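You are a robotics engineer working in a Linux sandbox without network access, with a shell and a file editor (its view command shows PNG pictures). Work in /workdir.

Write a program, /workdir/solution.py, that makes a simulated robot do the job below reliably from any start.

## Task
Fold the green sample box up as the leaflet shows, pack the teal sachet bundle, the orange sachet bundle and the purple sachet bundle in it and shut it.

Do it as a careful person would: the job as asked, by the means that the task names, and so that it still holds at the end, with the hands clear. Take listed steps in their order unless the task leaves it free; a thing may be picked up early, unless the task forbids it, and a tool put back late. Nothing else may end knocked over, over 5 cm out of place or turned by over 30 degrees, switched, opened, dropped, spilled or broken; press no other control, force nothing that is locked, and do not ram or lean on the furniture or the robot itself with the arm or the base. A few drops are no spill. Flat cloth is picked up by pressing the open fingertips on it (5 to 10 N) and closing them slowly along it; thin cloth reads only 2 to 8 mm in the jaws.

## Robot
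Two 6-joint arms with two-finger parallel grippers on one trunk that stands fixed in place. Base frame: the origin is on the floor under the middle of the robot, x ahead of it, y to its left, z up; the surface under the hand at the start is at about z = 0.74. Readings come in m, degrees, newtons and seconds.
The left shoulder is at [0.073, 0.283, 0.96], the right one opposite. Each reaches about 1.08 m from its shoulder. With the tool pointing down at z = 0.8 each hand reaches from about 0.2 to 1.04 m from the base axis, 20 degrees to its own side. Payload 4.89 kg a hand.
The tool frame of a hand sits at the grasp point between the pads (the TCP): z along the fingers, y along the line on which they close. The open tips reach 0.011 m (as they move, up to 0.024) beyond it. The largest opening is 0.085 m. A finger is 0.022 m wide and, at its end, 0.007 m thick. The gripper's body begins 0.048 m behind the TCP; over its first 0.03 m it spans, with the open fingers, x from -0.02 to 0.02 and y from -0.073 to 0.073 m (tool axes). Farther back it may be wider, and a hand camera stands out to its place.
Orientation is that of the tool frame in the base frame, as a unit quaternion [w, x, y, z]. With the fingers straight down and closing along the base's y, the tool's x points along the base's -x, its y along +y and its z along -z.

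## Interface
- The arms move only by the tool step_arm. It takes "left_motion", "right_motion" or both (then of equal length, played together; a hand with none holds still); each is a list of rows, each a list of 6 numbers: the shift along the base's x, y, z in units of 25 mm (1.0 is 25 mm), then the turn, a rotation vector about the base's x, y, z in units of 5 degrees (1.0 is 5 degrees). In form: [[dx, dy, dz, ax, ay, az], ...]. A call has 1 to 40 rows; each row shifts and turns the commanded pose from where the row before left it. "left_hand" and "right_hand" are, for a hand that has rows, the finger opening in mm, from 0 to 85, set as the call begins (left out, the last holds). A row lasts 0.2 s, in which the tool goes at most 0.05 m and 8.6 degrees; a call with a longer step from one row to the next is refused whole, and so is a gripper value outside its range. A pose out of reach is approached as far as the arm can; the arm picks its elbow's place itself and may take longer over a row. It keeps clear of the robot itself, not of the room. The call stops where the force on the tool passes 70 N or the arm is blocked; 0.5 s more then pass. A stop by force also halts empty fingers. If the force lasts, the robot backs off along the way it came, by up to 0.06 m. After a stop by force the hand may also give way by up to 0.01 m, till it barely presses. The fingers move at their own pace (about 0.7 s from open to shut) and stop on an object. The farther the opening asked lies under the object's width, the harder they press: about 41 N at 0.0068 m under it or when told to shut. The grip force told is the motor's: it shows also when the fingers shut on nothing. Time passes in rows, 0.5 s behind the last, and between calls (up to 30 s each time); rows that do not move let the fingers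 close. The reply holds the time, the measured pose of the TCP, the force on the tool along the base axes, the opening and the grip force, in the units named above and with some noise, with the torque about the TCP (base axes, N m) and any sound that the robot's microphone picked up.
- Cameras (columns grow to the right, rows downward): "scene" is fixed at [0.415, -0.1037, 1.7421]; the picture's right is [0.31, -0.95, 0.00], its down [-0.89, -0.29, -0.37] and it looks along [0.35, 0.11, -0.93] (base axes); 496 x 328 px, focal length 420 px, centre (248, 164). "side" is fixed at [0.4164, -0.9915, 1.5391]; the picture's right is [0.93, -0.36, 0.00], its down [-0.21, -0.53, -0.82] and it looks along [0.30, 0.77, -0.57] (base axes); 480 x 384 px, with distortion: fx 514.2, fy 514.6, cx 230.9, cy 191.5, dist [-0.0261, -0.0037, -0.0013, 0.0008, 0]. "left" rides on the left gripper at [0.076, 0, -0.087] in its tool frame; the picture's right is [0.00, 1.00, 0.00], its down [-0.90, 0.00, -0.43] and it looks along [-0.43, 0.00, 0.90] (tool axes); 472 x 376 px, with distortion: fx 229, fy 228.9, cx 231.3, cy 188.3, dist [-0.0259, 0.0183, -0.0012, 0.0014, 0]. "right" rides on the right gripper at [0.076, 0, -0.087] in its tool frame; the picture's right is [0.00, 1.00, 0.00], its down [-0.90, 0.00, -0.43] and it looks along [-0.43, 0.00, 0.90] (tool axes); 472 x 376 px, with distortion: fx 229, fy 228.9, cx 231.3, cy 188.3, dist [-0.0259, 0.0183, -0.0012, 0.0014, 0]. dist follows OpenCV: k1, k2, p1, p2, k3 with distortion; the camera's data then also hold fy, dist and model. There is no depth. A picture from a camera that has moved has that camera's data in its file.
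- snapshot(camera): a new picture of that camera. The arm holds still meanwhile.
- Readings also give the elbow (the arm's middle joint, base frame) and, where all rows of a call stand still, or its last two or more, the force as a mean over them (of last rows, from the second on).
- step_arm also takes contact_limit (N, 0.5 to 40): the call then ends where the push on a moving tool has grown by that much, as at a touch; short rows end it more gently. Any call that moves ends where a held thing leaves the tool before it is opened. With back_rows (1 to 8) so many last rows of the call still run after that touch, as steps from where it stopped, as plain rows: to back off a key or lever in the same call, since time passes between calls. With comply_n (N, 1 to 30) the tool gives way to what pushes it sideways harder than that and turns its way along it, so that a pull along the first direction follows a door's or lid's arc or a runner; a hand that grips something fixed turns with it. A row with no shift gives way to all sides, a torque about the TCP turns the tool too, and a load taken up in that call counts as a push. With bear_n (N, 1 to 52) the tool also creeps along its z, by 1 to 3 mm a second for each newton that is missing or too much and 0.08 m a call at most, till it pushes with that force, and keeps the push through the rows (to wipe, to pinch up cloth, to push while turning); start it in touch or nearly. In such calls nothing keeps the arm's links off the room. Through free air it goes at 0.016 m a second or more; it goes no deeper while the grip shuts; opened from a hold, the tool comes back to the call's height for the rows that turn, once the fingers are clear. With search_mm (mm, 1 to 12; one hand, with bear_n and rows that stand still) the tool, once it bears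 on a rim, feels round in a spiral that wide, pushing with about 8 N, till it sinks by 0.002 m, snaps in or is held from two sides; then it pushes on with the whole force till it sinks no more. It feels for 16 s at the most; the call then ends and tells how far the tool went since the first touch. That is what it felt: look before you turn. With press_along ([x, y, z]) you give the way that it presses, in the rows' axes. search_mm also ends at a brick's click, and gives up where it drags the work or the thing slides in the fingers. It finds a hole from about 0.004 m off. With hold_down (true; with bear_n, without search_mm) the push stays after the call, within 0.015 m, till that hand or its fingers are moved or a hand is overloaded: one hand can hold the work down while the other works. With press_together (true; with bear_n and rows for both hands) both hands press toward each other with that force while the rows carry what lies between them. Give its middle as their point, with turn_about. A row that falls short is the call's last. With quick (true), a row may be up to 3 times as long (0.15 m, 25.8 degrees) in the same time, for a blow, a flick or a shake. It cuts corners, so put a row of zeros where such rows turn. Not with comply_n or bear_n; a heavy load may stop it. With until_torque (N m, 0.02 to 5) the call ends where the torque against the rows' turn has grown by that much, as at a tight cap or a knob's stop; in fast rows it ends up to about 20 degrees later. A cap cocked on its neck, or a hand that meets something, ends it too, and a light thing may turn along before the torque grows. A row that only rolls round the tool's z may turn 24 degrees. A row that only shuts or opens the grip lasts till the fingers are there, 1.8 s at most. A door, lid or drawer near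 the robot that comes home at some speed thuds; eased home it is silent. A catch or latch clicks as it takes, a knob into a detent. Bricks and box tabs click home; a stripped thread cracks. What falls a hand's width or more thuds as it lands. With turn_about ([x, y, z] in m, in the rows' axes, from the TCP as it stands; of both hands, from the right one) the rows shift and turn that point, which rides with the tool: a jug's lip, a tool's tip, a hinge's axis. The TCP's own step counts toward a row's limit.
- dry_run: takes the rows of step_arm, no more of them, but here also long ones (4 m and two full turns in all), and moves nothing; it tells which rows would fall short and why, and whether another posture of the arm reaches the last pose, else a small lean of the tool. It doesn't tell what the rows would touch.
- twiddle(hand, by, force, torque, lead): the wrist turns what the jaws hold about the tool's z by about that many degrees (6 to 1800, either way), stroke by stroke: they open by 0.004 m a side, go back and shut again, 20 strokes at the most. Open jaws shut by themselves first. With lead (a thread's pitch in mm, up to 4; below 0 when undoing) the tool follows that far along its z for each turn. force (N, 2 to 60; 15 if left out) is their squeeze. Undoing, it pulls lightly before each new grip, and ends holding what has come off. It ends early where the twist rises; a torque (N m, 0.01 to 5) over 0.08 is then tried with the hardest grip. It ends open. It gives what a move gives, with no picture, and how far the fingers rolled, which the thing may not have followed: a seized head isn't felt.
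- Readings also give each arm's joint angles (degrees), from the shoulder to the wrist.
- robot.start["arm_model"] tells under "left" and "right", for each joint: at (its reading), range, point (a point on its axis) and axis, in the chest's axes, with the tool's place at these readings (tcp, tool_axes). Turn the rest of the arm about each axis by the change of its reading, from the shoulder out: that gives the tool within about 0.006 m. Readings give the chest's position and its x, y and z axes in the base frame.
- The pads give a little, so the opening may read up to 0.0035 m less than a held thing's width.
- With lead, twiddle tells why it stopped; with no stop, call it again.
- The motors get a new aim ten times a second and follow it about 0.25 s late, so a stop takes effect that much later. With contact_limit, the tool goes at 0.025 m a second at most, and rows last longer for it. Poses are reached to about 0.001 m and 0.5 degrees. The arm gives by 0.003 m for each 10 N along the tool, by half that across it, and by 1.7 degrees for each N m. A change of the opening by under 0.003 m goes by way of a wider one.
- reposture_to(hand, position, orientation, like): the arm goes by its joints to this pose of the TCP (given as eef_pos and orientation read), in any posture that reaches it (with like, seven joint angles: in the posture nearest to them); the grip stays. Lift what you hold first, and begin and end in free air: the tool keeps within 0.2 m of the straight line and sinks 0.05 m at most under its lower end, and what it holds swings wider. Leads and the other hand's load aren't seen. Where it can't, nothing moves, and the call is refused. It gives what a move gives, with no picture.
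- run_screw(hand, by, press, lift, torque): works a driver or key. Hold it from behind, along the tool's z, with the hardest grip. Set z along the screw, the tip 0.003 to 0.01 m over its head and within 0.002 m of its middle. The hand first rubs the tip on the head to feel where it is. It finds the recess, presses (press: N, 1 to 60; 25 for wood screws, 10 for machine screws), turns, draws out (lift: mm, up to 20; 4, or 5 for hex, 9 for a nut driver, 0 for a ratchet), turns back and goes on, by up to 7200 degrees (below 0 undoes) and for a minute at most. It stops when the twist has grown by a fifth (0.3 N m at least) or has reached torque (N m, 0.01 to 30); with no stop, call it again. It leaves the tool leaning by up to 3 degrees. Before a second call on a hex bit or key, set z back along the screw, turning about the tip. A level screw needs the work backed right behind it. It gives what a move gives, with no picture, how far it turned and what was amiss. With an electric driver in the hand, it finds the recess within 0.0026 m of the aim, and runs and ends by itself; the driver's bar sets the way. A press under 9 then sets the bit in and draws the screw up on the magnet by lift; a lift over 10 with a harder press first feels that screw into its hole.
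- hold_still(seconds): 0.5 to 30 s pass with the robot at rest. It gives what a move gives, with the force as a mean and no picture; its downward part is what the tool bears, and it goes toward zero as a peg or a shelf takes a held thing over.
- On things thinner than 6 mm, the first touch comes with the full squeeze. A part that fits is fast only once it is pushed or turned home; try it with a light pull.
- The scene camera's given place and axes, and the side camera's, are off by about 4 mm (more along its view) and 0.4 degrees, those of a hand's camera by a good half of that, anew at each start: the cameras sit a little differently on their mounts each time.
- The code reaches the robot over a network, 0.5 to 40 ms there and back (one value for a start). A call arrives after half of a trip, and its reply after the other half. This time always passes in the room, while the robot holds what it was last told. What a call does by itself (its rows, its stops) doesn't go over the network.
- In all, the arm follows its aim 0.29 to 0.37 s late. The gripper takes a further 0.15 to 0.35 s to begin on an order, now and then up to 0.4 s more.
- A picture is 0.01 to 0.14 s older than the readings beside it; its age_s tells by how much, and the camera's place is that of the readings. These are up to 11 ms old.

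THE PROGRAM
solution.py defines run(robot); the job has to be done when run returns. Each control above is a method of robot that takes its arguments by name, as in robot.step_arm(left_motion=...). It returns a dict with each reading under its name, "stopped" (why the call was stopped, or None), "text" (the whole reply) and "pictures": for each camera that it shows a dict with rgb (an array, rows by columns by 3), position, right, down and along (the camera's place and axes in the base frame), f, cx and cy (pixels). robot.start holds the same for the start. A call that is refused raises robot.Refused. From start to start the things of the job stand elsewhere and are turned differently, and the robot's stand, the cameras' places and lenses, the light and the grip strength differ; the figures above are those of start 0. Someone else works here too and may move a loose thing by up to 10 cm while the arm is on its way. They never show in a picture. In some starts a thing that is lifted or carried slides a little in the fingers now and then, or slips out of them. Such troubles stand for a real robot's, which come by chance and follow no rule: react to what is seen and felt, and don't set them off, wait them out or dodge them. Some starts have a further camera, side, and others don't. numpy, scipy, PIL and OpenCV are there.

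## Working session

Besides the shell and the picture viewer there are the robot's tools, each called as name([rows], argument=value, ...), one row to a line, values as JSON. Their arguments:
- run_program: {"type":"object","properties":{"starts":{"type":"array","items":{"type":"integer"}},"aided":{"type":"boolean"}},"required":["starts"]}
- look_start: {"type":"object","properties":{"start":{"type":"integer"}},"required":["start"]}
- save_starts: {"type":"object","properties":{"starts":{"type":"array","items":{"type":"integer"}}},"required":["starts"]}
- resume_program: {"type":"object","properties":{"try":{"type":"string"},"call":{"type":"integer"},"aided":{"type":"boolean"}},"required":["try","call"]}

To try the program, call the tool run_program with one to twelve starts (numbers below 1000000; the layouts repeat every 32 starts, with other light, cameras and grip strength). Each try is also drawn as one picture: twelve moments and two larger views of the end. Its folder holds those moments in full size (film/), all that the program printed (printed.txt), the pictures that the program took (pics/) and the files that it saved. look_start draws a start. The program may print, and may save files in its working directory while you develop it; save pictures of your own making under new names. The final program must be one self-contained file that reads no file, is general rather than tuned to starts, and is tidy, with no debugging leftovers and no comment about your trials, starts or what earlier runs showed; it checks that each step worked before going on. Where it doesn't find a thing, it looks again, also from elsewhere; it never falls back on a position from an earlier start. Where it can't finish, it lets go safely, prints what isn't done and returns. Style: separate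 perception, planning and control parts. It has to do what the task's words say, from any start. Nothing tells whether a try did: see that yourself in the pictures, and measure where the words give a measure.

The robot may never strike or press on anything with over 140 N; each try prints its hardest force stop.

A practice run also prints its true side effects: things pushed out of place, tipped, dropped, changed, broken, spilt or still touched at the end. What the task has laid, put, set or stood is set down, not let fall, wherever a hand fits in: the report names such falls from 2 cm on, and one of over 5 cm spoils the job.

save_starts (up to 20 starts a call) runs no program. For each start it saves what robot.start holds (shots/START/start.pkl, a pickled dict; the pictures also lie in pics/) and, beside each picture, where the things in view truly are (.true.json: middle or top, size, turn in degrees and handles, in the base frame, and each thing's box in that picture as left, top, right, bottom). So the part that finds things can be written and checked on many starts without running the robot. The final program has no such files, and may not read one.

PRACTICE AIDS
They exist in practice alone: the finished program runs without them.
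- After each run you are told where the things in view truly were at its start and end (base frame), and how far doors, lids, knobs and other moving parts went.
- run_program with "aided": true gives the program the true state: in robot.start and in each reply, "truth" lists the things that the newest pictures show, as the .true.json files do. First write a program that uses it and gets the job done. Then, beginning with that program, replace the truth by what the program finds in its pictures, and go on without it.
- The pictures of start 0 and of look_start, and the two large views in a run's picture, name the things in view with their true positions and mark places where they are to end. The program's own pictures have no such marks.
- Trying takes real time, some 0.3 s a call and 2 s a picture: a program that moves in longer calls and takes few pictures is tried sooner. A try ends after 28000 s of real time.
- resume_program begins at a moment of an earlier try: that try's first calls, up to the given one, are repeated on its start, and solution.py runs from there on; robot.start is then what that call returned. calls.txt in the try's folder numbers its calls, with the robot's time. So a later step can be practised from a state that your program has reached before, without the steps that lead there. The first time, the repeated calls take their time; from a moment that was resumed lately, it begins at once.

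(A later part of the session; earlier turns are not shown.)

```bash
cd /workdir; cat src/e_bench.py src/f_folding.py
```

```text
# ======================================================================================
# The bench: what is known of the things on it, and moves in the box frame
# ======================================================================================

TRIES = 3


class Bench:
    def __init__(self, robot):
        self.hands, self.eyes = Hands(robot), Eyes(robot)
        self.box, self.table = None, None
        self.bundles = {}                 # poses by colour
        self.locked = set()               # creases that cannot move any more
        self.confirmed = False

    def stand(self):
        """A frame at the box that is square to the robot, however the box is turned."""
        x, y, _ = self.box.pose((0, 25, 0)) if self.box else (760, 0, 0)
        return lying(np.clip(x, 640, 780), np.clip(y, -60, 60), TABLE_Z, -90)

    def withdraw(self, view="lookout"):
        self.hands.travel({hand: [self.stand() @ viewpoint(hand, view)] for hand in SIDE}, grips=dict.fromkeys(SIDE, 85))

    def pictures_from(self, view):
        self.withdraw(view)
        return self.eyes.shoot(*CAMERAS)

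    def survey(self):
        """Finds the blank, the bundles and the table, and calibrates the cameras on the blank."""
        for _ in range(TRIES):
            pictures = self.pictures_from("wide")
            self.box = find_blank(pictures)
            for view in ("overview", "oblique", "lookout"):
                pictures += self.pictures_from(view)
            blank = find_blank(pictures[-6:])
            if blank and is_near((self.box or blank).pose, blank.pose, 14, 14, 4):
                break
        else:
            raise Unfinished("the flat box is not to be seen lying still")
        self.box = self.eyes.calibrate(pictures, blank)
        for colour in COLOURS:
            self.find_bundle(colour, pictures)
        self.table = Table(pictures, self.box, self.bundles)
        self.mark("survey")

    def look(self, expected=()):
        """Withdraws the hands and finds the box, some of whose creases should by now be at the expected angles."""
        supposed = self.box.with_angles(dict(expected))
        bent = [name for name in CREASES if (abs(supposed.angles[name]) > 10 or name in expected) and name not in self.locked]
        for view in ("lookout", "overview", "wide"):
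            box = find_box(self.pictures_from(view), supposed, bent, doubtful=expected)
            if box:
                self.update(box)
                self.confirmed = False
                self.mark("look")
                return
        raise Unfinished("the box is not to be seen")

    def update(self, box):
        """Takes note of a new state of the box; what is packed has moved with it."""
        motion = box.pose @ self.box.pose.inverse()
        self.bundles = {colour: motion @ pose if pose.p[2] > TABLE_Z + 1 else pose for colour, pose in self.bundles.items()}
        self.box = box

    def confirm(self):
        """Before the box is first touched after a look, makes sure that it is still there."""
        if not self.confirmed and has_moved(self.eyes.shoot("scene")[0], self.box, self.table):
            raise Mishap("the box is no longer where it was")
        self.confirmed = True

    def floor_under(self, point):
        x, y, _ = np.abs(self.box.pose.inverse()(point))
        return CARD if x < HALF_WIDTH and y < HALF_DEPTH else 0.0

    def find_bundle(self, colour, pictures=()):
        """Finds a bundle in these pictures or else in new ones, from one view after another."""
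        for view in (None, "overview", "wide", "lookout", "oblique"):
            pictures = self.pictures_from(view) if view else pictures
            spot = spot_bundle(pictures, colour) if pictures else None
            if spot is not None:
                fits = [fit_bundle(picture, colour, spot, self.floor_under(spot)) for picture in pictures]
                self.bundles[colour] = max(fits, key=lambda fit: fit[1])[0]
                return
        raise Unfinished(f"the {colour} bundle is not to be seen")

    def inspect_bundles(self, hand, near):
        """Measures, with a hand's camera, the bundles that should be near a point; returns the colours of those seen."""
        picture, seen = self.eyes.shoot(hand)[0], []
        for colour, known in self.bundles.items():
            if np.linalg.norm((known.p - near)[:2]) < 120:
                pose, quality = fit_bundle(picture, colour, known.p, self.floor_under(known.p))
                self.mark(f"inspect {colour} {quality:.2f}", colour, pose)
                if quality > 0.68:
                    self.bundles[colour] = pose
                    seen.append(colour)
        return seen

    def others(self, colour):
        return [pose for name, pose in self.bundles.items() if name != colour]

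    def go(self, hand, *path, **how):
        return self.hands.move(hand, *(self.box.pose @ pose for pose in path), **how)

    def here(self, hand):
        return self.box.pose.inverse() @ self.hands.aim[hand]

    def back_off(self):
        """Sets down whatever is held and draws both hands straight back."""
        for hand in SIDE:
            if self.hands.holds(hand):
                self.hands.touch_down(hand, self.hands.pose(hand), beyond=100)
                self.hands.grip(hand, min(max(self.hands.opening(hand) + 8, 30), 85))
        for hand in SIDE:
            tool = self.hands.pose(hand)
            if tool.p[2] < TABLE_Z + 220:
                clear = tool.along(-70)
                self.hands.move(hand, clear, clear.shifted(x=-20, z=max(TABLE_Z + 170 - clear.p[2], 0)), speed=20)
# ======================================================================================
# Skills: the box
# ======================================================================================

CREASING = 4.0                            # seconds for which a crease is kept bent, so that it takes a set


def slide(bench, stroke):
    """Leads the flat blank through a stroke, caught between the shut fingers of both hands."""
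    hands, first, last = bench.hands, stroke.places[:1], stroke.places[-1:]

    def caged(places, gap, z):
        """Beyond the table's edge, where the card may sag, a finger goes lower."""
        paths = {hand: [place @ pocket.tool(gap, z) for place in places] for hand, pocket in stroke.pockets.items()}
        return {hand: [tool.shifted(z=-np.clip((bench.table.edge - 25 - tool.p[0]) / 6, 0, 6)) for tool in path]
                for hand, path in paths.items()}

    hands.travel(caged(first, 8, 50), grips=dict.fromkeys(SIDE, 0))
    bench.confirm()
    hands.follow(caged(first, 8, 7), speed=20)
    for hand in SIDE:
        if hands.touch_down(hand, caged(first, 8, 0)[hand][0], beyond=3, limit=2) > CARD / 2:
            raise Mishap("a finger came down on the card")
    hands.follow(caged(first, 1, -0.6), speed=4)
    bench.mark("caged")
    if hands.follow(caged(stroke.places, 1, -0.6), speed=5, contact_limit=25):
        raise Mishap("the blank does not slide freely")
    bench.update(Box(last[0], bench.box.angles))
    bench.mark("slid")
    hands.follow(caged(last, 7, 1), speed=8)
    hands.follow(caged(last, 7, 50))


def hold(bench, hand, point, R, opening=85, over=100, force=35):
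    """Pins the box to the table with the fingertips."""
    pose = tips(*point, R, opening)
    bench.go(hand, pose.shifted(z=over), grip=opening)
    bench.confirm()
    bench.go(hand, pose.shifted(z=12), speed=20)
    if bench.hands.touch_down(hand, bench.box.pose @ pose) > 9:
        raise Mishap("the fingers did not get down on the card")
    bench.hands.hold_down(hand, force)


def lift_off(bench, hand):
    bench.go(hand, bench.here(hand).shifted(z=90))


def pinch_front(bench, hand, x, **how):
    pose = front_pinch(hand, bench.box.angles["front"], x, **how)
    bench.go(hand, pose.along(-65), grip=35)
    bench.confirm()
    bench.go(hand, pose, speed=20)
    bench.hands.grip(hand, 0)
    bench.mark(f"pinched {bench.hands.opening(hand):.1f}")
    if not bench.hands.holds(hand):
        raise Mishap("the front wall is not between the fingers")


def let_go(bench, hand):
    bench.hands.grip(hand, 30, 2)
    bench.go(hand, bench.here(hand).along(-70))


def shift_box(bench, goal):
    """Draws the box to a place by its front wall."""
    hand = "left" if bench.box.pose.p[1] > 0 else "right"
    pinch_front(bench, hand, 0, height=32)
    bench.hands.move(hand, goal @ bench.here(hand), speed=10, swing=4)
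    bench.update(Box(goal, bench.box.angles))
    let_go(bench, hand)


def fold_front(bench):
    """Pushes the front wall up from beneath, where it juts out over the table's edge."""
    arc = [panel_push("front", (50, -97), {"front": angle}, facing(0, 8, np.interp(angle, [20, 100], [-48, -28])))
           for angle in steps(-15, 142, 5)]
    bench.go("right", arc[0].shifted(y=-35, z=80), grip=0)
    hold(bench, "left", (-35, 8, CARD), facing(), over=80)
    bench.go("right", arc[0].shifted(y=-35), arc[0], speed=15)
    bench.go("right", *arc)
    bench.hands.wait(CREASING)
    bench.mark("front bent")
    bench.go("right", *arc[:15:-1], arc[16].shifted(y=-25, z=70))
    lift_off(bench, "left")


def lift_back(bench):
    """Lifts the blank by its front wall to get a finger under the lid, which then raises lid and back wall."""
    R = facing(0, 59)
    bench.go("right", tips(150, 224, 120, R), grip=0)
    pinch_front(bench, "left", -20)
    bench.go("left", front_pinch("left", 70, -20).shifted(z=25), front_pinch("left", 50, -20).shifted(z=80), speed=10, swing=4)
    bench.mark("lifted")
    bench.go("right", tips(150, 224, 25, R), tips(64, 224, 25, R), speed=20)
    bench.go("left", front_pinch("left", 62, -20).shifted(z=1), speed=10, swing=4)
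    bench.mark("set down")
    let_go(bench, "left")
    hold(bench, "left", (-20, -10, CARD), facing(0, 0, -18))
    bench.mark("held")
    bench.go("right", *behind_lid("right", 17, 108))
    bench.hands.wait(CREASING)
    bench.mark("back up")
    bench.go("right", *behind_lid("right", 108, 40))
    bench.go("right", bench.here("right").shifted(x=150))
    lift_off(bench, "left")


def fold_back(bench):
    """Bends the back wall so far over that it stays upright, with the holding hand out of the lid's way on the side wall."""
    arc = behind_lid("right", min(bench.box.angles["back"], 80) - 10, 135)
    inward = [on_back(137, reach) for reach in (170, 110, 50)]
    down = [on_back(angle, 50) for angle in steps(140, 160, 4)]
    bench.go("right", arc[0].shifted(x=150, z=40), grip=0)
    hold(bench, "left", (-185, 0, CARD), facing(-90, -20), opening=60)
    bench.go("right", arc[0].shifted(x=150), *arc, *inward, speed=25)
    bench.go("right", *down)
    bench.mark("b inward")
    bench.hands.press_to("right", bench.box.pose @ down[-1])
    bench.hands.wait(CREASING)
    bench.mark(f"b bent {(bench.box.pose.inverse() @ bench.hands.pose('right')).p - down[-1].p}")
    bench.go("right", *down[::-2], *inward[::-1], *behind_lid("right", 135, 82), speed=25)
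    bench.go("right", bench.here("right").shifted(x=130), bench.here("right").shifted(x=150, y=-80, z=60))
    lift_off(bench, "left")


def fold_ears(bench, hand):
    s = SIDE[hand]
    R = facing(0, 52 * s, -12)
    bench.go(hand, tips(230 * s, -40, 140, R), grip=0)
    hold(bench, OTHER[hand], (-18 * s, -5, CARD), facing(0, 0, -20))
    for wall, t in (("front", -1), ("back", 1)):
        ear, leaning = f"{hand} {wall} ear", bench.box.angles[wall]
        arc = [panel_push(ear, (143 * s, 70 * t), {wall: np.interp(angle, [0, 60, 135], [leaning, 89, min(leaning, 91) - 4]), ear: angle}, R)
               for angle in steps(min(bench.box.angles[ear], 0) - 20, 146, 8)]
        bench.go(hand, arc[0].shifted(x=55 * s, z=50), arc[0].shifted(x=40 * s), arc[0], speed=25)
        bench.go(hand, *arc)
        bench.hands.wait(CREASING)
        bench.mark(ear)
        bench.go(hand, *arc[:-12:-1], arc[-12].shifted(x=50 * s, z=40))
    nudge = behind_lid(hand, 78, 106)
    beside = nudge[0].shifted(x=140 * s)
    bench.go(hand, tips(230 * s, -20, 140, R), beside, *nudge, speed=30)
    bench.mark("nudged")
    bench.go(hand, *nudge[::-1], beside, beside.shifted(y=-80, z=30), speed=30)
    lift_off(bench, OTHER[hand])


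def raise_side(bench, hand):
    """Stands a side wall up, lifting the box to get a finger under it if need be. The front wall stays held upright."""
    s, holder, outer = SIDE[hand], OTHER[hand], bench.box.angles[f"{hand} outer"]
    R, x = facing(-90 * s, 50 * s), -35 * s
    bench.hands.travel({hand: [bench.box.pose @ tips(262 * s, -10, 60, R)]}, grips={hand: 0})
    pinch_front(bench, holder, x)
    bench.go(hand, tips(262 * s, -10, 12, R), speed=20)
    if outer < 25:
        bench.go(holder, front_pinch(holder, min(bench.box.angles["front"], 86) - 10, x).shifted(z=64), speed=10, swing=4)
        bench.go(hand, tips(205 * s, -10, 12, R), speed=20)
        bench.mark("under")
    bench.go(holder, front_pinch(holder, 89, x).shifted(z=-2), speed=10, swing=4)
    bench.go(hand, *[side_push(hand, 202 if outer < 25 else 155, angle) for angle in steps(14, 80, 6)], speed=20)
    bench.mark("raised")


def roll_side(bench, hand):
    """Bends the top of a raised side wall over the ears and leads its end down inside, between the open fingers."""
    s = SIDE[hand]
    over = [side_push(hand, 178, 91, angle) for angle in steps(0, 96, 8)]
    bench.go(hand, *over, speed=6)
    bench.hands.wait(CREASING - 1)
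    bench.mark("top bent")
    bench.go(hand, *over[::-2], tips(155 * s, -10, 55, over[0].R), tips(205 * s, -10, 70, over[0].R), speed=15)
    bench.go(hand, straddle(s, 190, 45, 48, 46), grip=46)
    bench.go(hand, straddle(s, 147, 54, 48, 46), straddle(s, 128, 53, 48, 46), straddle(s, 110, 45, 48, 46), speed=7)
    bench.go(hand, *[straddle(s, 110, np.interp(lean, [14, 48], [36, 45]), lean, 46) for lean in steps(48, 14, 4)])
    bench.mark("straddle")
    bench.go(hand, straddle(s, 110, 30, 7, 35), grip=35)


def lock_side(bench, hand):
    """Squeezes a double wall together and presses it down till its tab clicks into the floor."""
    s, clicks = SIDE[hand], bench.hands.clicks
    for _ in range(TRIES):
        bench.go(hand, straddle(s, 110.5, 25, 0, 26), straddle(s, 110.5, 16, 0, 26), grip=26, speed=6)
        bench.go(hand, straddle(s, 110, 16, 0, 9.6), grip=0, speed=2.5)
        bench.mark(f"squeezed {bench.hands.opening(hand):.1f}")
        if bench.hands.opening(hand) < 11.5:
            break
    bench.hands.grip(hand, 26, 2)
    bench.go(hand, tips(105 * s, 0, 75, facing(), 26))
    bench.mark("opened")
    bench.go(hand, tips(104 * s, 0, 68, facing()), grip=0)
    if bench.hands.touch_down(hand, bench.box.pose @ tips(104 * s, 0, 60, facing())) > -6:
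        bench.hands.hold_down(hand, 14)
        if bench.hands.clicks == clicks:
            bench.hands.hold_down(hand, 30)
    bench.mark("seated")
    bench.go(hand, tips(104 * s, 0, 110, facing()))


def fold_side(bench, hand):
    raise_side(bench, hand)
    roll_side(bench, hand)
    lock_side(bench, hand)
    let_go(bench, OTHER[hand])


def fold_wing(bench, hand):
    s, holder, wing = SIDE[hand], OTHER[hand], f"{hand} wing"
    R = facing(90 * s, 35 * s, -8)
    arc = [panel_push(wing, (136 * s, 164), {"back": np.interp(angle, [0, 60, 135], [88, 88, 83]),
                                             "lid": np.interp(angle, [0, 30, 90, 135], [0, 7, 0, -6]), wing: angle}, R)
           for angle in steps(-25, 145, 8)]
    bench.go(hand, arc[0].shifted(x=70 * s, y=-40, z=60), grip=0)
    pinch_front(bench, holder, -45 * s, height=34, lean=20)
    bench.go(hand, arc[0].shifted(x=50 * s), arc[0], speed=25)
    bench.go(hand, *arc)
    bench.hands.wait(CREASING)
    bench.mark(wing)
    bench.go(hand, *arc[:10:-1], arc[10].shifted(x=45 * s, z=30), arc[10].shifted(x=60 * s, y=-50, z=110))
    let_go(bench, holder)


def fold_flap(bench):
    """Bends the tuck flap only so far that it keeps the spring with which it will hold the lid shut."""
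    start = flap_pinch("right", *(bench.box.angles[name] for name in ("back", "lid", "flap")))
    bench.go("right", start.along(-70).shifted(z=50), grip=45)
    pinch_front(bench, "left", -45, height=34, lean=20)
    bench.go("right", start.along(-60), start, speed=15)
    bench.hands.grip("right", 0)
    bench.mark(f"flap pinched {bench.hands.opening('right'):.1f}")
    if not bench.hands.holds("right"):
        raise Mishap("the flap is not between the fingers")
    arc = [flap_pinch("right", 84, np.interp(angle, [0, 60], [0, -8]), angle) for angle in steps(0, 108, 6)]
    bench.go("right", *arc)
    bench.hands.wait(CREASING - 1)
    bench.mark("flap bent")
    bench.go("right", *arc[:9:-1])
    bench.hands.grip("right", 20, 2)
    bench.go("right", bench.here("right").along(-70))
    let_go(bench, "left")


def shut_lid(bench):
    """Folds lid and flap to a wedge between the fingers, leads the flap in behind the front wall and presses the lid home.

    Till the lid leans far enough to be pressed from above, the other hand keeps the box from sliding off the table.
    """
    hands, angles = bench.hands, bench.box.angles
    first = angles["lid"] + 1.55 * (angles["back"] - 90)
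    stop = panel_push("front", (10, -HALF_DEPTH - 38), angles, facing(0, 0, -62), 85)
    tipping = [over_ridge(max(tilt, first), depth) for tilt, depth in ((first, -55), (first, -20), (12, -10), (29, 2))]
    wedged = [astride_ridge(tilt, 29 - tilt) for tilt in steps(np.clip(first, 34, 66), 68, 2)]
    if first < 30:
        hands.travel({"left": [bench.box.pose @ stop.shifted(y=-45, z=70)]}, grips={"left": 85})
    hands.travel({"right": [bench.box.pose @ tipping[0]]}, grips={"right": RIDGE_GRIP})
    bench.confirm()
    if first < 30:
        bench.go("left", stop.shifted(y=-20), stop, speed=12)
    bench.go("right", *tipping, *wedged[:5], speed=6)
    bench.mark("wedged")
    if first < 30:
        bench.go("left", stop.shifted(y=-50), stop.shifted(x=-230, y=-90, z=40))
    bench.go("right", *wedged[4:])
    bench.mark("flap in")
    freed = [astride_ridge(68 + 9 * part, -39 + 45 * part) for part in steps(0, 1, 0.12)]
    bench.go("right", *freed)
    bench.mark("released")
    press_lid(bench)


def press_lid(bench):
    """Presses the lid, whose flap is already behind the front wall, down the last of its way."""
    arc = [astride_ridge(tilt, 6) for tilt in steps(77, 89, 2)]
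    bench.go("right", arc[0], grip=RIDGE_GRIP, speed=12)
    bench.go("right", *arc, contact_limit=12)
    bench.hands.hold_down("right", 10, rows=15)
    short = bench.here("right").p[2] - astride_ridge(92, 6).p[2]
    bench.mark(f"down {short:.1f}")
    bench.go("right", bench.here("right").shifted(z=45), speed=8)
    if short > 4:
        raise Mishap("the lid does not go down")
```

```bash
cd /workdir; cat src/g_packing.py src/h_job.py; cat dev/tail.py dev/build.py dev/pt.py dev/ed.py
```

```text
# ======================================================================================
# Skills: the bundles
# ======================================================================================

CARRY = 32.0                              # of a bundle over the table: just clear of the others
SLOTS = {"teal": -44.0, "orange": 44.0}   # X of the first two; nearer the side walls there is no room for the hand


def reach_over(bench, hand, tool, opening):
    """Brings an empty hand over a pose, round the lid if that stands up."""
    hover = tool.shifted(z=HOVER)
    ways = way_round(bench.stand(), tool.p, 170) if bench.box.angles["back"] > 10 and not bench.floor_under(tool.p) else []
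    bench.hands.travel({hand: [Pose(way, hover.R) for way in ways] + [hover]}, grips={hand: opening})


def fetch(bench, colour, for_packing):
    """Takes a bundle, after a close look at it, and lifts it a little. Returns the grasp."""
    hands, grasp = bench.hands, None
    for _ in range(4):
        known, before = bench.bundles[colour], grasp
        grasp = plan_grasp(known, bench.others(colour), bench.box, for_packing)
        if not grasp:
            raise Mishap(f"the {colour} bundle cannot be taken where it lies")
        if before and before.hand != grasp.hand:
            bench.withdraw()
        reach_over(bench, grasp.hand, grasp.seat @ grasp.tool, grasp.opening)
        if colour not in bench.inspect_bundles(grasp.hand, known.p):
            raise Mishap(f"the {colour} bundle is no longer where it was")
        seen = bench.bundles[colour]
        swing = wrap(seen.yaw - known.yaw, 180)
        if np.linalg.norm(seen.p - known.p) < 12 and abs(swing) < 10:
            break
    grasp.seat = lying(*seen.p, grasp.seat.yaw + swing)
    tool = grasp.seat @ grasp.tool
    hands.move(grasp.hand, tool.shifted(z=30), speed=20)
    if hands.move(grasp.hand, tool, speed=5, contact_limit=6):
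        raise Mishap(f"the fingers did not get down beside the {colour} bundle")
    hands.grip(grasp.hand, 0)
    bench.mark(f"gripped {hands.opening(grasp.hand):.1f}", colour)
    check_grip(bench, colour, grasp)
    return grasp


def check_grip(bench, colour, grasp):
    if abs(bench.hands.opening(grasp.hand) - grasp.width + 1.5) > 4:
        raise Mishap(f"the {colour} bundle is not in the fingers")


def carry(bench, colour, grasp, seats, **how):
    if bench.hands.move(grasp.hand, *(seat @ grasp.tool for seat in seats), carrying=True, **how):
        raise Mishap(f"the {colour} bundle slipped out of the fingers")
    check_grip(bench, colour, grasp)


def set_down(bench, colour, grasp, seat, early=np.inf):
    """Lowers a bundle till it rests and lets it go; not, and returns False, if it rests earlier than allowed."""
    hands, tool = bench.hands, seat @ grasp.tool
    height = hands.touch_down(grasp.hand, tool, limit=4, carrying=True)
    bench.mark(f"set down {height:.1f}", colour)
    check_grip(bench, colour, grasp)
    if height > early:
        return False
    hands.grip(grasp.hand, grasp.width + 5)
    hands.move(grasp.hand, tool.shifted(z=25), speed=10)
    hands.move(grasp.hand, tool.shifted(z=HOVER))
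    bench.bundles[colour] = seat @ lying(0, 0, 0, 90 * (grasp.width == BUNDLE[1]))
    if colour not in bench.inspect_bundles(grasp.hand, seat.p):
        raise Mishap(f"the {colour} bundle does not lie where it was set down")
    return True


def park(bench, colour, keep_off):
    """Puts a bundle somewhere else on the table."""
    grasp = fetch(bench, colour, for_packing=False)
    seat = plan_parking(grasp, bench.others(colour), bench.box, bench.table, keep_off)
    carry(bench, colour, grasp, [grasp.seat.shifted(z=CARRY), seat.shifted(z=CARRY), seat.shifted(z=20)], speed=25)
    set_down(bench, colour, grasp, seat)


def pack(bench, colour, x):
    """Sets a bundle down in the box, across it."""
    grasp = fetch(bench, colour, for_packing=True)
    hand, box = grasp.hand, bench.box.pose
    over_wall = WALL + 14
    ways = [Pose(way, box.R) for way in way_round(box, grasp.seat.p, CARRY)[::-1]]
    if bench.floor_under(grasp.seat.p):
        ways = [grasp.seat.shifted(z=over_wall)]
    carry(bench, colour, grasp, [grasp.seat.shifted(z=CARRY), *ways], speed=25)
    held, quality = fit_bundle(bench.eyes.shoot(hand)[0], colour, ways[-1].p, ways[-1].p[2] - TABLE_Z)
    slid = ways[-1].inverse()(held.p)[1] if quality > 0.68 else 0.0
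    bench.mark(f"in hand {slid:.1f} {quality:.2f}", colour, held)
    seat = box @ Pose((x, -slid, CARD))
    beside = Pose((*(ways[-1].p + 0.3 * (seat.p - ways[-1].p))[:2], TABLE_Z + over_wall), box.R)
    if has_moved(bench.eyes.shoot("scene")[0], bench.box, bench.table):
        raise Mishap("the box is no longer where it was")
    carry(bench, colour, grasp, [beside, seat.shifted(z=over_wall - CARD), seat.shifted(z=32)], speed=22)
    if not set_down(bench, colour, grasp, seat, early=7):
        carry(bench, colour, grasp, [seat.shifted(z=over_wall - CARD), beside, ways[-1]], speed=22)
        raise Mishap(f"the {colour} bundle does not go in")


def footprint(bench, colour):
    """The corners of a bundle in the box frame."""
    return (bench.box.pose.inverse() @ bench.bundles[colour])([(*BUNDLE[:2] / 2 * signs, 0) for signs in product((-1, 1), repeat=2)])


def gap_between(bench):
    """X of the middle of the gap between the first two bundles in the box, and its width."""
    left, right = sorted((footprint(bench, colour)[:, 0] for colour in SLOTS), key=np.mean)
    return (left.max() + right.min()) / 2, right.min() - left.max()


def spread(bench):
    """Makes room for the third bundle by opening the fingers between the first two."""
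    R, middle = facing(0, 0, -14), gap_between(bench)[0]
    bench.go("right", tips(middle, 0, 85, R), grip=0)
    bench.confirm()
    bench.go("right", tips(middle, 0, 33, R), speed=20)
    if bench.go("right", tips(middle, 0, 11, R), speed=5, contact_limit=6):
        raise Mishap("the fingers did not get between the bundles")
    bench.go("right", *[tips(0, 0, 11, R)] * 4, grip=62)
    bench.mark(f"spread {bench.hands.opening('right'):.1f}")
    bench.hands.grip("right", 45, 2)
    bench.go("right", tips(0, 0, 85, R))
    bench.inspect_bundles("right", bench.box.pose.p)


def draw_in(bench, colour):
    """Draws a bundle in the box away from the walls, with the fingertips on its top."""
    R, (x, y, _) = facing(0, 0, -14), footprint(bench, colour).mean(axis=0)
    bench.go("right", tips(0.9 * x, y, 85, R), grip=0)
    bench.confirm()
    bench.go("right", tips(0.9 * x, y, 33, R), speed=12)
    bench.hands.hold_down("right", 4, rows=5)
    bench.go("right", bench.here("right").shifted(np.clip(x, -58, 58) - x, 2 - y), speed=3, bear_n=4, press_along=[0, 0, -1])
    bench.go("right", bench.here("right").shifted(z=50), tips(0, 0, 85, R), grip=0)
    bench.hands.grip("right", 45, 2)
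    bench.inspect_bundles("right", bench.box.pose.p)
# ======================================================================================
# The job
# ======================================================================================

def tried(bench, skill, *arguments):
    """Runs a skill; after a mishap the hands back off. Tells whether it ran to its end."""
    try:
        skill(bench, *arguments)
        return True
    except Mishap as mishap:
        print(f"{skill.__name__}: {mishap}")
        bench.back_off()
        return False


def move_aside(bench, colours, keep_off):
    """Parks the first of these bundles that can be taken."""
    for colour in colours:
        if plan_grasp(bench.bundles[colour], bench.others(colour), bench.box, for_packing=False):
            if not tried(bench, park, colour, keep_off):
                bench.find_bundle(colour)
            return
    raise Unfinished(f"the {colours[0]} bundle cannot be taken where it lies")


def bring_to_edge(bench):
    """Slides the blank till its front wall juts out over the table's edge, with the bundles clear of it and in reach."""
    for _ in range(16):
        there = is_near(bench.box.pose, folding_edge(bench.table), 9, 25, 4)
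        route, stroke = ([bench.box.pose], None) if there else plan_slide(bench.box.pose, bench.table, bench.bundles)
        keep_off = swept(route)
        awkward = in_the_way(bench.bundles, keep_off) + [
            colour for colour, pose in bench.bundles.items() if not plan_grasp(pose, bench.others(colour), bench.box, for_packing=True)]
        if awkward:
            move_aside(bench, awkward, keep_off)
        elif there:
            return
        else:
            tried(bench, slide, stroke)
        bench.look()
    raise Unfinished("the blank does not get to the table's edge")


def bring_to_work_place(bench):
    """Draws the box back if it has strayed: the farther off the table is, or after a reach that failed, the sooner."""
    goal = work_place(bench.table)
    leeway = np.array([20, 28, 6]) * (0.3 if bench.hands.fell_short else np.interp(goal.p[0], [660, 738], [1, 0.65]))
    bench.hands.fell_short = False
    for _ in range(TRIES):
        if is_near(bench.box.pose, goal, *leeway):
            return
        tried(bench, shift_box, goal)
        bench.look()
        leeway = (14, 20, 4.5)
    if not is_near(bench.box.pose, goal, *leeway):
        raise Unfinished("the box does not get within reach")


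def fold(bench, skill, arguments, expected, share=0.75, prepare=bring_to_work_place):
    """Repeats a fold till its creases are seen to keep a share of the expected angles."""
    for _ in range(TRIES):
        prepare(bench)
        tried(bench, skill, *arguments)
        bench.look(expected)
        if all(bench.box.angles[name] > share * angle for name, angle in expected.items() if angle > 0):
            return
    raise Unfinished(f"these creases do not stay folded: {', '.join(expected)}")


def fold_tray(bench):
    fold(bench, fold_front, (), {"front": 79}, prepare=bring_to_edge)
    fold(bench, lift_back, (), {"back": 52})
    fold(bench, fold_back, (), {"back": 94, "left back ear": -35, "right back ear": -35}, share=0.93)
    for hand in ("right", "left"):
        fold(bench, fold_ears, (hand,), {f"{hand} front ear": 86, f"{hand} back ear": 83})
    for hand in ("right", "left"):
        shut = dict(zip(side_creases(hand), (90, 94, 85)))
        fold(bench, fold_side, (hand,), shut, share=0.8)
        shut.update({f"{hand} front ear": 89, f"{hand} back ear": 89})
        bench.box.angles.update(shut)
        bench.locked.update(shut)


def pack_bundles(bench):
    for colour in COLOURS:
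        for _ in range(3 * TRIES):
            bring_to_work_place(bench)
            if colour not in SLOTS and gap_between(bench)[1] < 78:
                if not tried(bench, spread):
                    bench.look()
                continue
            packed = tried(bench, pack, colour, SLOTS.get(colour) or gap_between(bench)[0])
            bench.look()
            if not packed:
                bench.find_bundle(colour)
            if bench.floor_under(bench.bundles[colour].p) and (
                    packed or not plan_grasp(bench.bundles[colour], bench.others(colour), bench.box, for_packing=True)):
                break
        else:
            raise Unfinished(f"the {colour} bundle is not in the box")


def clear_walls(bench):
    """Leaves room between the bundles and the walls for the lid's wings and flap."""
    for _ in range(2 * TRIES):
        corners = {colour: footprint(bench, colour) for colour in COLOURS}
        stray = [colour for colour, points in corners.items() if np.abs(points[:, 0]).max() > 91 or points[:, 1].min() < -43]
        if not stray:
            return
        if not tried(bench, draw_in, stray[0]):
            bench.look()
    raise Unfinished("the bundles leave no room for the lid's wings")


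def shut_box(bench):
    clear_walls(bench)
    bench.look()
    for hand in ("left", "right"):
        fold(bench, fold_wing, (hand,), {f"{hand} wing": 85}, share=0.85)
    fold(bench, fold_flap, (), {"flap": 55}, share=0.6)
    for _ in range(TRIES):
        angles = bench.box.angles
        if angles["lid"] < 20:
            bring_to_work_place(bench)
        pressed = tried(bench, press_lid if angles["lid"] > 66 and angles["flap"] > 80 else shut_lid)
        bench.look({"lid": 90, "flap": 90})
        if pressed and bench.box.angles["lid"] > 78 and bench.box.angles["flap"] > 70:
            return
    raise Unfinished("the lid does not stay shut")


def run(robot):
    bench = Bench(robot)
    stages = {"finding the things": Bench.survey, "folding the box": fold_tray, "packing the bundles": pack_bundles, "shutting the box": shut_box}
    for number, stage in enumerate(stages.values()):
        try:
            stage(bench)
        except (Unfinished, Mishap, robot.Refused) as trouble:
            print(f"Not done: {', '.join(list(stages)[number:])} ({trouble})")
            with suppress(Mishap, robot.Refused):
                bench.back_off()
            return
    print("The box is folded, packed and shut.")
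# ---- dev harness
import pickle,time,traceback
np.set_printoptions(precision=1,suppress=True,linewidth=220)
import builtins
QUIET=False
def print(*a):
    builtins.print(*a,file=open('log.txt','a'))
    if not QUIET or not str(a[0]).lstrip().startswith('#'): builtins.print(*a)
def ab(n): return ''.join(w[0] for w in n.split()) if ' ' in n else n
def key(n): return n[17:].replace('lid wing','wing').replace('wall top','top').replace(' wall','').replace('tuck flap','flap')
class Spy:
    def __init__(s,robot):
        s._r=robot; s.start=robot.start; s.Refused=robot.Refused; s.ang=dict.fromkeys(CREASES,0.); s.fresh=set(); s.things={}; s.n=0; s.shots=[]; s.kind=''; s.note(robot.start,'')
    def note(s,r,kind):
        s.last=r
        if not(kind==s.kind=='snapshot'): s.fresh=set(); s.seen={}
        s.kind=kind
        for t in r.get('truth',()):
            s.things[t['name']]=t; s.seen[t['name']]=t
            if 'now' in t: s.ang[key(t['name'])]=t['now']; s.fresh.add(key(t['name']))
        if kind=='snapshot': s.shots=s.shots[-8:]+list(r['pictures'].items())
        for l in r.get('text','').split('\n'):
            if any(w in l.lower() for w in('short','heard')): print(f'   #{s.n} TEXT',l[:200])
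        if r.get('stopped') and "as much as was asked" not in r["stopped"]: print(f'   #{s.n} STOP',r['stopped'][:90])
        return r
    def __getattr__(s,k):
        f=getattr(s._r,k)
        def g(*a,**kw): s.n+=1; return s.note(f(*a,**kw),k)
        return g
    def pose(s):
        b=s.things['green sample box']; A=[(0,0)]; B=[b['centre'][:2]]
        for t in s.seen.values():
            if 'now' in t and key(t['name']) in('front','back','left outer','right outer'): A.append(PANELS[key(t['name'])].pivot); B.append(t['pivot'][:2])
        A=np.array(A,float); B=np.array(B)*1000; yaw=b['yaw']
        if len(A)>2:
            a=A-A.mean(0); c=B-B.mean(0); y=np.degrees(np.arctan2((a[:,0]*c[:,1]-a[:,1]*c[:,0]).sum(),(a*c).sum())); yaw+=np.clip(wrap(y-yaw),-.5,.5)
        return lying(*(B-A@turn(Z_AXIS,yaw)[:2,:2].T).mean(0),740,yaw)
NET=False
def mark(j,tag,colour=None,pose=None):
    r=j.hands.robot; B=j.box.pose; head=f'#{r.n} {j.hands.reply["time"]:.0f}s {tag}'; aided='green sample box' in r.things
    if tag.split()[0] in getattr(j,'shoot',()):
        for c in getattr(j,'cams',CAMERAS): r.snapshot(camera=c)
    if tag in('look','survey'):
        T=Box(r.pose(),dict(r.ang)) if aided else j.box; d=B.inverse()(T.pose.p)[:2]; dy=wrap(T.pose.yaw-B.yaw)
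        P=[Picture(n,x,j.eyes.mounts[n]) for n,x in r.shots[-3:]]
        print(head.upper(),f'{B.p[:2]} {B.yaw:.1f} err{d} {dy:.1f} ov{overlap(P,j.box):.2f}',' '.join(f'{ab(k)}={j.box.angles[k]:.0f}/{v:.0f}'+('' if k in r.fresh else '?') for k,v in T.angles.items() if max(abs(v),abs(j.box.angles[k]))>4 and k not in j.locked),f'cpu{time.process_time():.0f}')
        if tag=='survey': print('   edge',j.table.edge,{c:(p.p[:2],(p.p[:2]-np.array(r.things[c+' sachet bundle']['centre'][:2])*1000) if aided else 0) for c,p in j.bundles.items()})
        tup=lambda p:(p.p,p.R)
        pickle.dump(dict(shots=r.shots[-3:],mounts={k:tup(m) for k,m in j.eyes.mounts.items()},box=(tup(B),j.box.angles),true=(tup(T.pose),T.angles,r.fresh),locked=j.locked,bundles={c:tup(p) for c,p in j.bundles.items()},table=vars(j.table),ask=getattr(j,'ask',None)),open(f'state_{r.n:03d}.pkl','wb'))
        if aided:
            bad=[k for k in r.fresh if abs(T.angles[k]-j.box.angles[k])>18 and k not in j.locked]
            if bad or np.abs(d).max()>6 or abs(dy)>3: print('   !!!! OFF',bad)
        return
    if not aided: print(head,'FL',B.R.T@j.hands.force('left'),'FR',B.R.T@j.hands.force('right')); return
    if colour:
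        t=r.things[colour+' sachet bundle']; c=np.array(t['centre'])*1000
        print(head,'true in box',B.inverse()(c),f"yaw{wrap(t['yaw']-B.yaw-90,180):.0f} t{t['tilt']}",f"err{(pose.p+(0,0,11)-c)} {wrap(pose.yaw-t['yaw'],180):.0f}" if pose else ''); return
    b=r.things['green sample box']; d=B.inverse()(np.array(b['centre'])*1000)-[0,0,1.5]
    print(head,f'd{d} yaw{wrap(b["yaw"]-B.yaw):.0f} t{b["tilt"]}',' '.join(f'{ab(k)}={v:.0f}' for k,v in r.ang.items() if abs(v)>2.5 and k in r.fresh and k not in j.locked),'FL',B.R.T@j.hands.force('left'),'FR',B.R.T@j.hands.force('right'),f"sp{getattr(j.hands,'spare',999):.0f}"); j.hands.spare=999
Bench.mark=mark
_look=Bench.look
def look_(j,expected=()):
    j.ask=((j.box.pose.p,j.box.pose.R),dict(j.box.angles),expected); _look(j,expected)
Bench.look=look_
def restore(robot,path,n=None):
    """bench as saved at a look"""
    d=pickle.load(open(path,'rb')); r=Spy(robot); r.n=n or int(path[-7:-4])
    if 'left_eef_pos' not in r.start: r.start={**r.start,**robot.hold_still(seconds=.5)}; r.n+=1
    j=Bench(r); j.eyes.mounts={k:Pose(*m) for k,m in d['mounts'].items()}
    j.box=Box(Pose(*d['box'][0]),d['box'][1]); j.locked=d['locked']; j.bundles={c:Pose(*p) for c,p in d['bundles'].items()}
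    j.table=Table.__new__(Table); vars(j.table).update(d['table']); return j
_run=run
def run(robot):
    global QUIET; QUIET=True; _run(Spy(robot))
import glob,sys,re
FILES=sorted(glob.glob('/workdir/src/*.py'))
def source(): return '\n\n'.join(open(f).read() for f in FILES)
def module():
    import types; m=types.ModuleType('sol'); sys.modules['sol']=m
    for f in FILES+['/workdir/dev/tail.py']: exec(compile(open(f).read(),f,'exec'),m.__dict__)
    return m
def final(): return ''.join(l for l in source().splitlines(True) if not re.match(r'\s*(self|bench)\.mark\(',l) and not l.rstrip().endswith('# dev'))
if __name__=='__main__':
    if len(sys.argv)>1: text=source()+'\n\n'+open('/workdir/dev/tail.py').read()+(sys.stdin.read() if sys.argv[1]=='-' else '')
    else: text=final()
    compile(text,'solution.py','exec'); open('/workdir/solution.py','w').write(text)
import sys,glob,json,time; sys.path.insert(0,'/workdir/dev')
import build,vis,cv2
S=build.module()
globals().update({k:v for k,v in vars(S).items() if not k.startswith('__')})
def pic(f,mounts={}):
    n=f.split('_')[-1][:-4]; return Picture(n,vis.load(f),mounts.get(n,Pose()))
def truth(s):
    T={}
    for f in glob.glob(f'/workdir/shots/{s%32}/pics/*.true.json'):
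        d=json.load(open(f))
        for t in (d if isinstance(d,list) else d['things']): T[t['name']]=t
    class R: pass
    r=R(); r.things=r.seen=T
    return Spy.pose(r),T
def draw(p,box,sc=2,reach=None):
    im=cv2.resize(np.clip(p.rgb*185,0,255).astype(np.uint8)[...,::-1],None,fx=sc,fy=sc,interpolation=cv2.INTER_CUBIC)
    if box:
        for c in face_corners(box,p.camera.p): cv2.polylines(im,[np.round(np.clip((p.project(c)+.5)*sc-.5,-5000,5000)*8).astype(np.int32)],True,(0,0,255),1,cv2.LINE_AA,3)
    if reach:
        for u in p.contour_matches(box,reach)[2]: cv2.circle(im,tuple(np.round((u+.5)*sc-.5).astype(int)),1,(0,255,255),-1)
    return im
def state(f):
    d=pickle.load(open(f,'rb')); M={k:Pose(*m) for k,m in d['mounts'].items()}
    d['P']=[Picture(n,x,M[n]) for n,x in d['shots']]; d['B']=Box(Pose(*d['box'][0]),d['box'][1]); d['T']=Box(Pose(*d['true'][0]),d['true'][1]); return d
def row(ims):
    h=max(i.shape[0] for i in ims); return np.hstack([np.pad(i,((0,h-i.shape[0]),(0,0),(0,0))) for i in ims])
def sub(f,a,b):
    f='/workdir/src/'+f; s=open(f).read(); assert s.count(a)==1,(f,a,s.count(a)); open(f,'w').write(s.replace(a,b))
def between(f,a,z,b):
    f='/workdir/src/'+f; s=open(f).read(); i=s.index(a); j=s.index(z,i) if z else len(s); open(f,'w').write(s[:i]+b+s[j:])
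```

```bash
cd /workdir; for s in 11 16 4; do echo == $s; grep -n -A22 "flap pinched" runs/053_start$s/log.txt | cut -c1-260 | head -32; done
```

```text
== 11
98:#361 753s flap pinched 2.8 d[-1.  -0.2  0.5] yaw-0 t0 front=88 back=84 lw=87 rw=84 FL [ 0.  -0.3  0. ] FR [-0.2  0.2 -0. ] sp117
99-#363 761s flap bent d[-1.1  1.8  0.5] yaw-0 t1 front=87 back=84 lid=-5 flap=106 rw=84 FL [1.5 3.3 1.5] FR [-0.7 -2.3  2.4] sp148
100-#372 772S LOOK [704.  -38.3] -93.1 err[-1.3 -1. ] -0.1 ov0.84 front=88/87? back=84/84? flap=54/57 lw=88/87 rw=88/84 cpu90
101-#377 790s wedged d[-2.3 17.9 -0.5] yaw0 t0 front=87 back=91 lid=49 flap=90 lw=88 rw=88 FL [0.6 0.7 1.5] FR [-0.3 -1.8  2.9] sp118
102-#379 796s flap in d[-2.6 22.9 -0.5] yaw0 t0 front=87 back=91 lid=71 flap=76 lw=88 rw=88 FL [ 0.4  0.1 -0.5] FR [0.8 0.  1.6] sp226
103-#380 798s released d[-1.7 25.  -0.5] yaw0 t0 front=87 back=91 lid=79 flap=60 lw=88 rw=88 FL [-0.8  0.8 -0.8] FR [-0.6  0.1  1. ] sp172
104-#383 805s down 6.8 d[-1.6 23.  -0.5] yaw0 t0 front=87 back=91 lid=85 flap=37 lw=89 rw=89 FL [-0.  -0.2 -0.2] FR [ 2.1  1.7 10.1] sp172
105-shut_lid: the lid does not go down
106-#390 814S LOOK [707.  -39.2] -93.4 err[-2.2 15.9] 0.2 ov0.82 front=69/88? back=74/91? lid=68/52 flap=45/47 lw=88/88 rw=88/88 cpu99
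107-   !!!! OFF []
108-#393 830s wedged d[-0.8 27.  -0.5] yaw-1 t0 front=88 back=91 lid=64 flap=56 lw=88 rw=88 FL [0.9 0.6 0.2] FR [-0.1 -0.6  0.7] sp141
109-#394 834s flap in d[-1.9 27.9 -0.5] yaw-1 t0 front=88 back=91 lid=76 flap=59 lw=88 rw=88 FL [-0.5  0.3  0. ] FR [ 0.4 -0.5  1.5] sp261
110-#395 836s released d[-1.8 26.9 -0.5] yaw-1 t0 front=88 back=91 lid=79 flap=59 lw=88 rw=88 FL [-0.3  0.2 -0.6] FR [ 1.2 -0.5  1.2] sp170
111-#398 843s down 6.8 d[-0.8 26.  -0.5] yaw-1 t0 front=88 back=91 lid=85 flap=38 lw=89 rw=89 FL [ 0.  -0.   0.1] FR [-0.1  1.7  9.8] sp170
112-shut_lid: the lid does not go down
113-#404 850S LOOK [714.2 -40.4] -94.1 err[-2.5 15.3] 0.1 ov0.83 front=69/88? back=75/91? lid=68/53 flap=46/47 lw=89/88 rw=89/88 cpu109
114-   !!!! OFF []
115-#407 866s wedged d[-3.3 26.6 -0.5] yaw1 t0 front=88 back=91 lid=65 flap=55 lw=88 rw=88 FL [ 0.1 -0.5 -0.6] FR [-0.3 -1.4  0.8] sp139
116-#408 868s flap in d[-2.3 27.7 -0.5] yaw1 t0 front=88 back=91 lid=76 flap=58 lw=88 rw=88 FL [-0.1  1.2 -0.2] FR [-0.8 -0.7  1.1] sp262
117-#409 871s released d[-3.3 26.6 -0.5] yaw1 t0 front=88 back=91 lid=79 flap=59 lw=88 rw=88 FL [ 0.  -0.6  0. ] FR [0.2 0.  1. ] sp165
118-#412 878s down 6.8 d[-3.2 25.6 -0.5] yaw1 t0 front=88 back=91 lid=85 flap=38 lw=89 rw=89 FL [0.1 0.  0.1] FR [0.2 1.7 9.5] sp165
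119-shut_lid: the lid does not go down
120-#418 883S LOOK [722.1 -40.2] -93.8 err[-2.2 14.8] 0.1 ov0.83 front=70/88? back=74/91? lid=68/53 flap=47/47 lw=90/88 rw=90/88 cpu117
== 16
91:#328 656s flap pinched 3.1 d[-1.2 -0.1 -0.5] yaw-0 t0 front=88 back=87 lw=87 rw=86 FL [ 0.  -0.3  0.2] FR [-0.3  0.1  0.1] sp155
92-#330 664s flap bent d[-0.1  1.8  1.5] yaw-0 t0 front=87 back=84 lid=-5 flap=104 rw=86 FL [3.7 3.  1.6] FR [-3.6 -2.9  0.1] sp170
93-#339 674S LOOK [660.7 -37.1] -88.0 err[-1.1 -1. ] 0.4 ov0.85 front=87/87? back=84/84? flap=53/56 lw=86/87 rw=91/86 cpu62
94-#344 692s wedged d[-0.7 11.3 -0.5] yaw0 t0 front=87 back=91 lid=45 flap=106 lw=88 rw=88 FL [0.3 0.2 0.5] FR [ 0.7 -1.3  2.6] sp152
95-#346 699s flap in d[-0.6 15.3  0.5] yaw0 t1 front=88 back=91 lid=61 flap=99 lw=88 rw=88 FL [-0.1  0.4 -0.5] FR [ 2.8  2.5 20.9] sp263
96-   #347 STOP stopped in row 6 (right hand): the held thing left the tool; the commanded pose is now the
97-#348 702s released d[-0.5 18.3 -0.5] yaw-1 t0 front=84 back=91 lid=78 flap=60 lw=88 rw=88 FL [-0.3 -0.5  0.6] FR [-0.5  0.1  2.9] sp208
98-#351 709s down 6.6 d[-0.5 18.3 -0.5] yaw-1 t0 front=84 back=91 lid=85 flap=34 lw=89 rw=89 FL [ 0.   0.  -0.1] FR [2.2 2.2 9.7] sp208
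99-shut_lid: the lid does not go down
100-#358 718S LOOK [675.8 -36.3] -88.9 err[-0.6 -1.1] 0.2 ov0.88 front=66/84? back=92/91? lid=50/51 flap=49/48 lw=86/88 rw=92/88 cpu73
101-#361 736s wedged d[-1.7 26.2 -0.5] yaw3 t0 front=84 back=91 lid=71 flap=60 lw=88 rw=88 FL [-0.4  0.5  0.7] FR [-0.6  0.   0.7] sp174
102-#362 737s flap in d[-2.7 27.2 -0.5] yaw2 t0 front=84 back=91 lid=76 flap=60 lw=88 rw=88 FL [-0.7  0.  -0.2] FR [ 0.1 -1.3  1.3] sp327
103-#363 740s released d[-1.7 26.2 -0.5] yaw2 t0 front=84 back=91 lid=79 flap=60 lw=88 rw=88 FL [-0.2  0.1 -0.5] FR [0.2 0.1 1.4] sp195
104-#366 746s down 7.2 d[-1.8 25.2 -0.5] yaw2 t0 front=84 back=91 lid=85 flap=32 lw=89 rw=89 FL [-0.   0.  -0.1] FR [-1.4  1.8  9.9] sp195
105-shut_lid: the lid does not go down
106-#372 752S LOOK [700.9 -35.6] -87.2 err[-0.6 -1.6] 0.1 ov0.88 front=65/84? back=92/91? lid=51/52 flap=49/48 lw=87/88 rw=92/88 cpu82
107-#375 768s wedged d[-1.3 26.2 -0.5] yaw2 t0 front=84 back=91 lid=72 flap=58 lw=88 rw=88 FL [-0.  -0.2  0. ] FR [0.5 0.4 1.1] sp161
108-#376 770s flap in d[-1.2 27.2 -0.5] yaw2 t0 front=84 back=91 lid=77 flap=59 lw=88 rw=88 FL [ 0.4 -0.1 -0.2] FR [ 0.3 -2.1 -0.2] sp310
109-#377 773s released d[-1.3 26.2 -0.5] yaw1 t0 front=84 back=91 lid=79 flap=59 lw=88 rw=88 FL [-0.1  0.  -0.5] FR [0.  0.9 2.4] sp173
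110-#380 779s down 7.0 d[-1.3 26.2 -0.5] yaw1 t0 front=84 back=91 lid=85 flap=32 lw=89 rw=89 FL [ 0.   0.1 -0.1] FR [2.3 1.9 9.8] sp173
111-shut_lid: the lid does not go down
112-#386 784S LOOK [725.9 -34.6] -86.5 err[-0.7 -1.9] 0.2 ov0.88 front=66/84? back=92/91? lid=51/52 flap=49/48 lw=87/88 rw=92/88 cpu91
113-Not done: shutting the box (the lid does not stay shut)
== 4
101:#369 741s flap pinched 3.1 d[1.3 0.2 0.5] yaw-0 t0 front=87 back=84 lw=86 rw=86 FL [-0.1  0.1  0.4] FR [ 0.  -0.2  0.1] sp150
102-#371 749s flap bent d[1.3 1.2 0.5] yaw-0 t0 front=87 lid=-7 flap=107 lw=86 rw=86 FL [4.6 3.5 1.9] FR [-3.8 -3.1 -0. ] sp181
103-#380 759S LOOK [656.2 -28.8] -90.6 err[ 1.2 -0.9] -0.2 ov0.81 front=88/87? back=84/84? flap=52/55 lw=90/86 rw=88/86 cpu73
104-#385 777s wedged d[ 2.1 10.8 -0.5] yaw1 t0 front=87 back=91 lid=44 flap=108 lw=88 rw=88 FL [-1.   0.4  0.2] FR [ 0.8 -1.3  4. ] sp152
105-#387 782s flap in d[ 2.  13.8 -0.5] yaw-0 t0 front=86 back=91 lid=68 flap=100 lw=88 rw=88 FL [-0.1 -0.2 -0.4] FR [0.7 0.4 1.6] sp261
106-   #388 STOP stopped in row 4 (right hand): the held thing left the tool; the commanded pose is now the
107-#389 786s released d[ 1.  11.8 -0.5] yaw-0 t0 front=84 back=91 lid=76 flap=97 lw=88 rw=88 FL [0.6 0.6 0.2] FR [-1.4 -0.4  1.5] sp208
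108-#392 793s down -1.9 d[ 1.  11.8 -0.5] yaw-0 t0 front=84 back=91 lid=91 flap=88 lw=89 rw=89 FL [-0.  -0.2 -0.1] FR [0.8 1.3 8.2] sp208
109-#397 798S LOOK [668.3 -29. ] -90.9 err[ 1.  -0.6] 0.1 ov0.88 front=88/84? back=91/91? lid=81/91 flap=96/88? lw=90/89 rw=88/89 cpu80
110-The box is folded, packed and shut.
```

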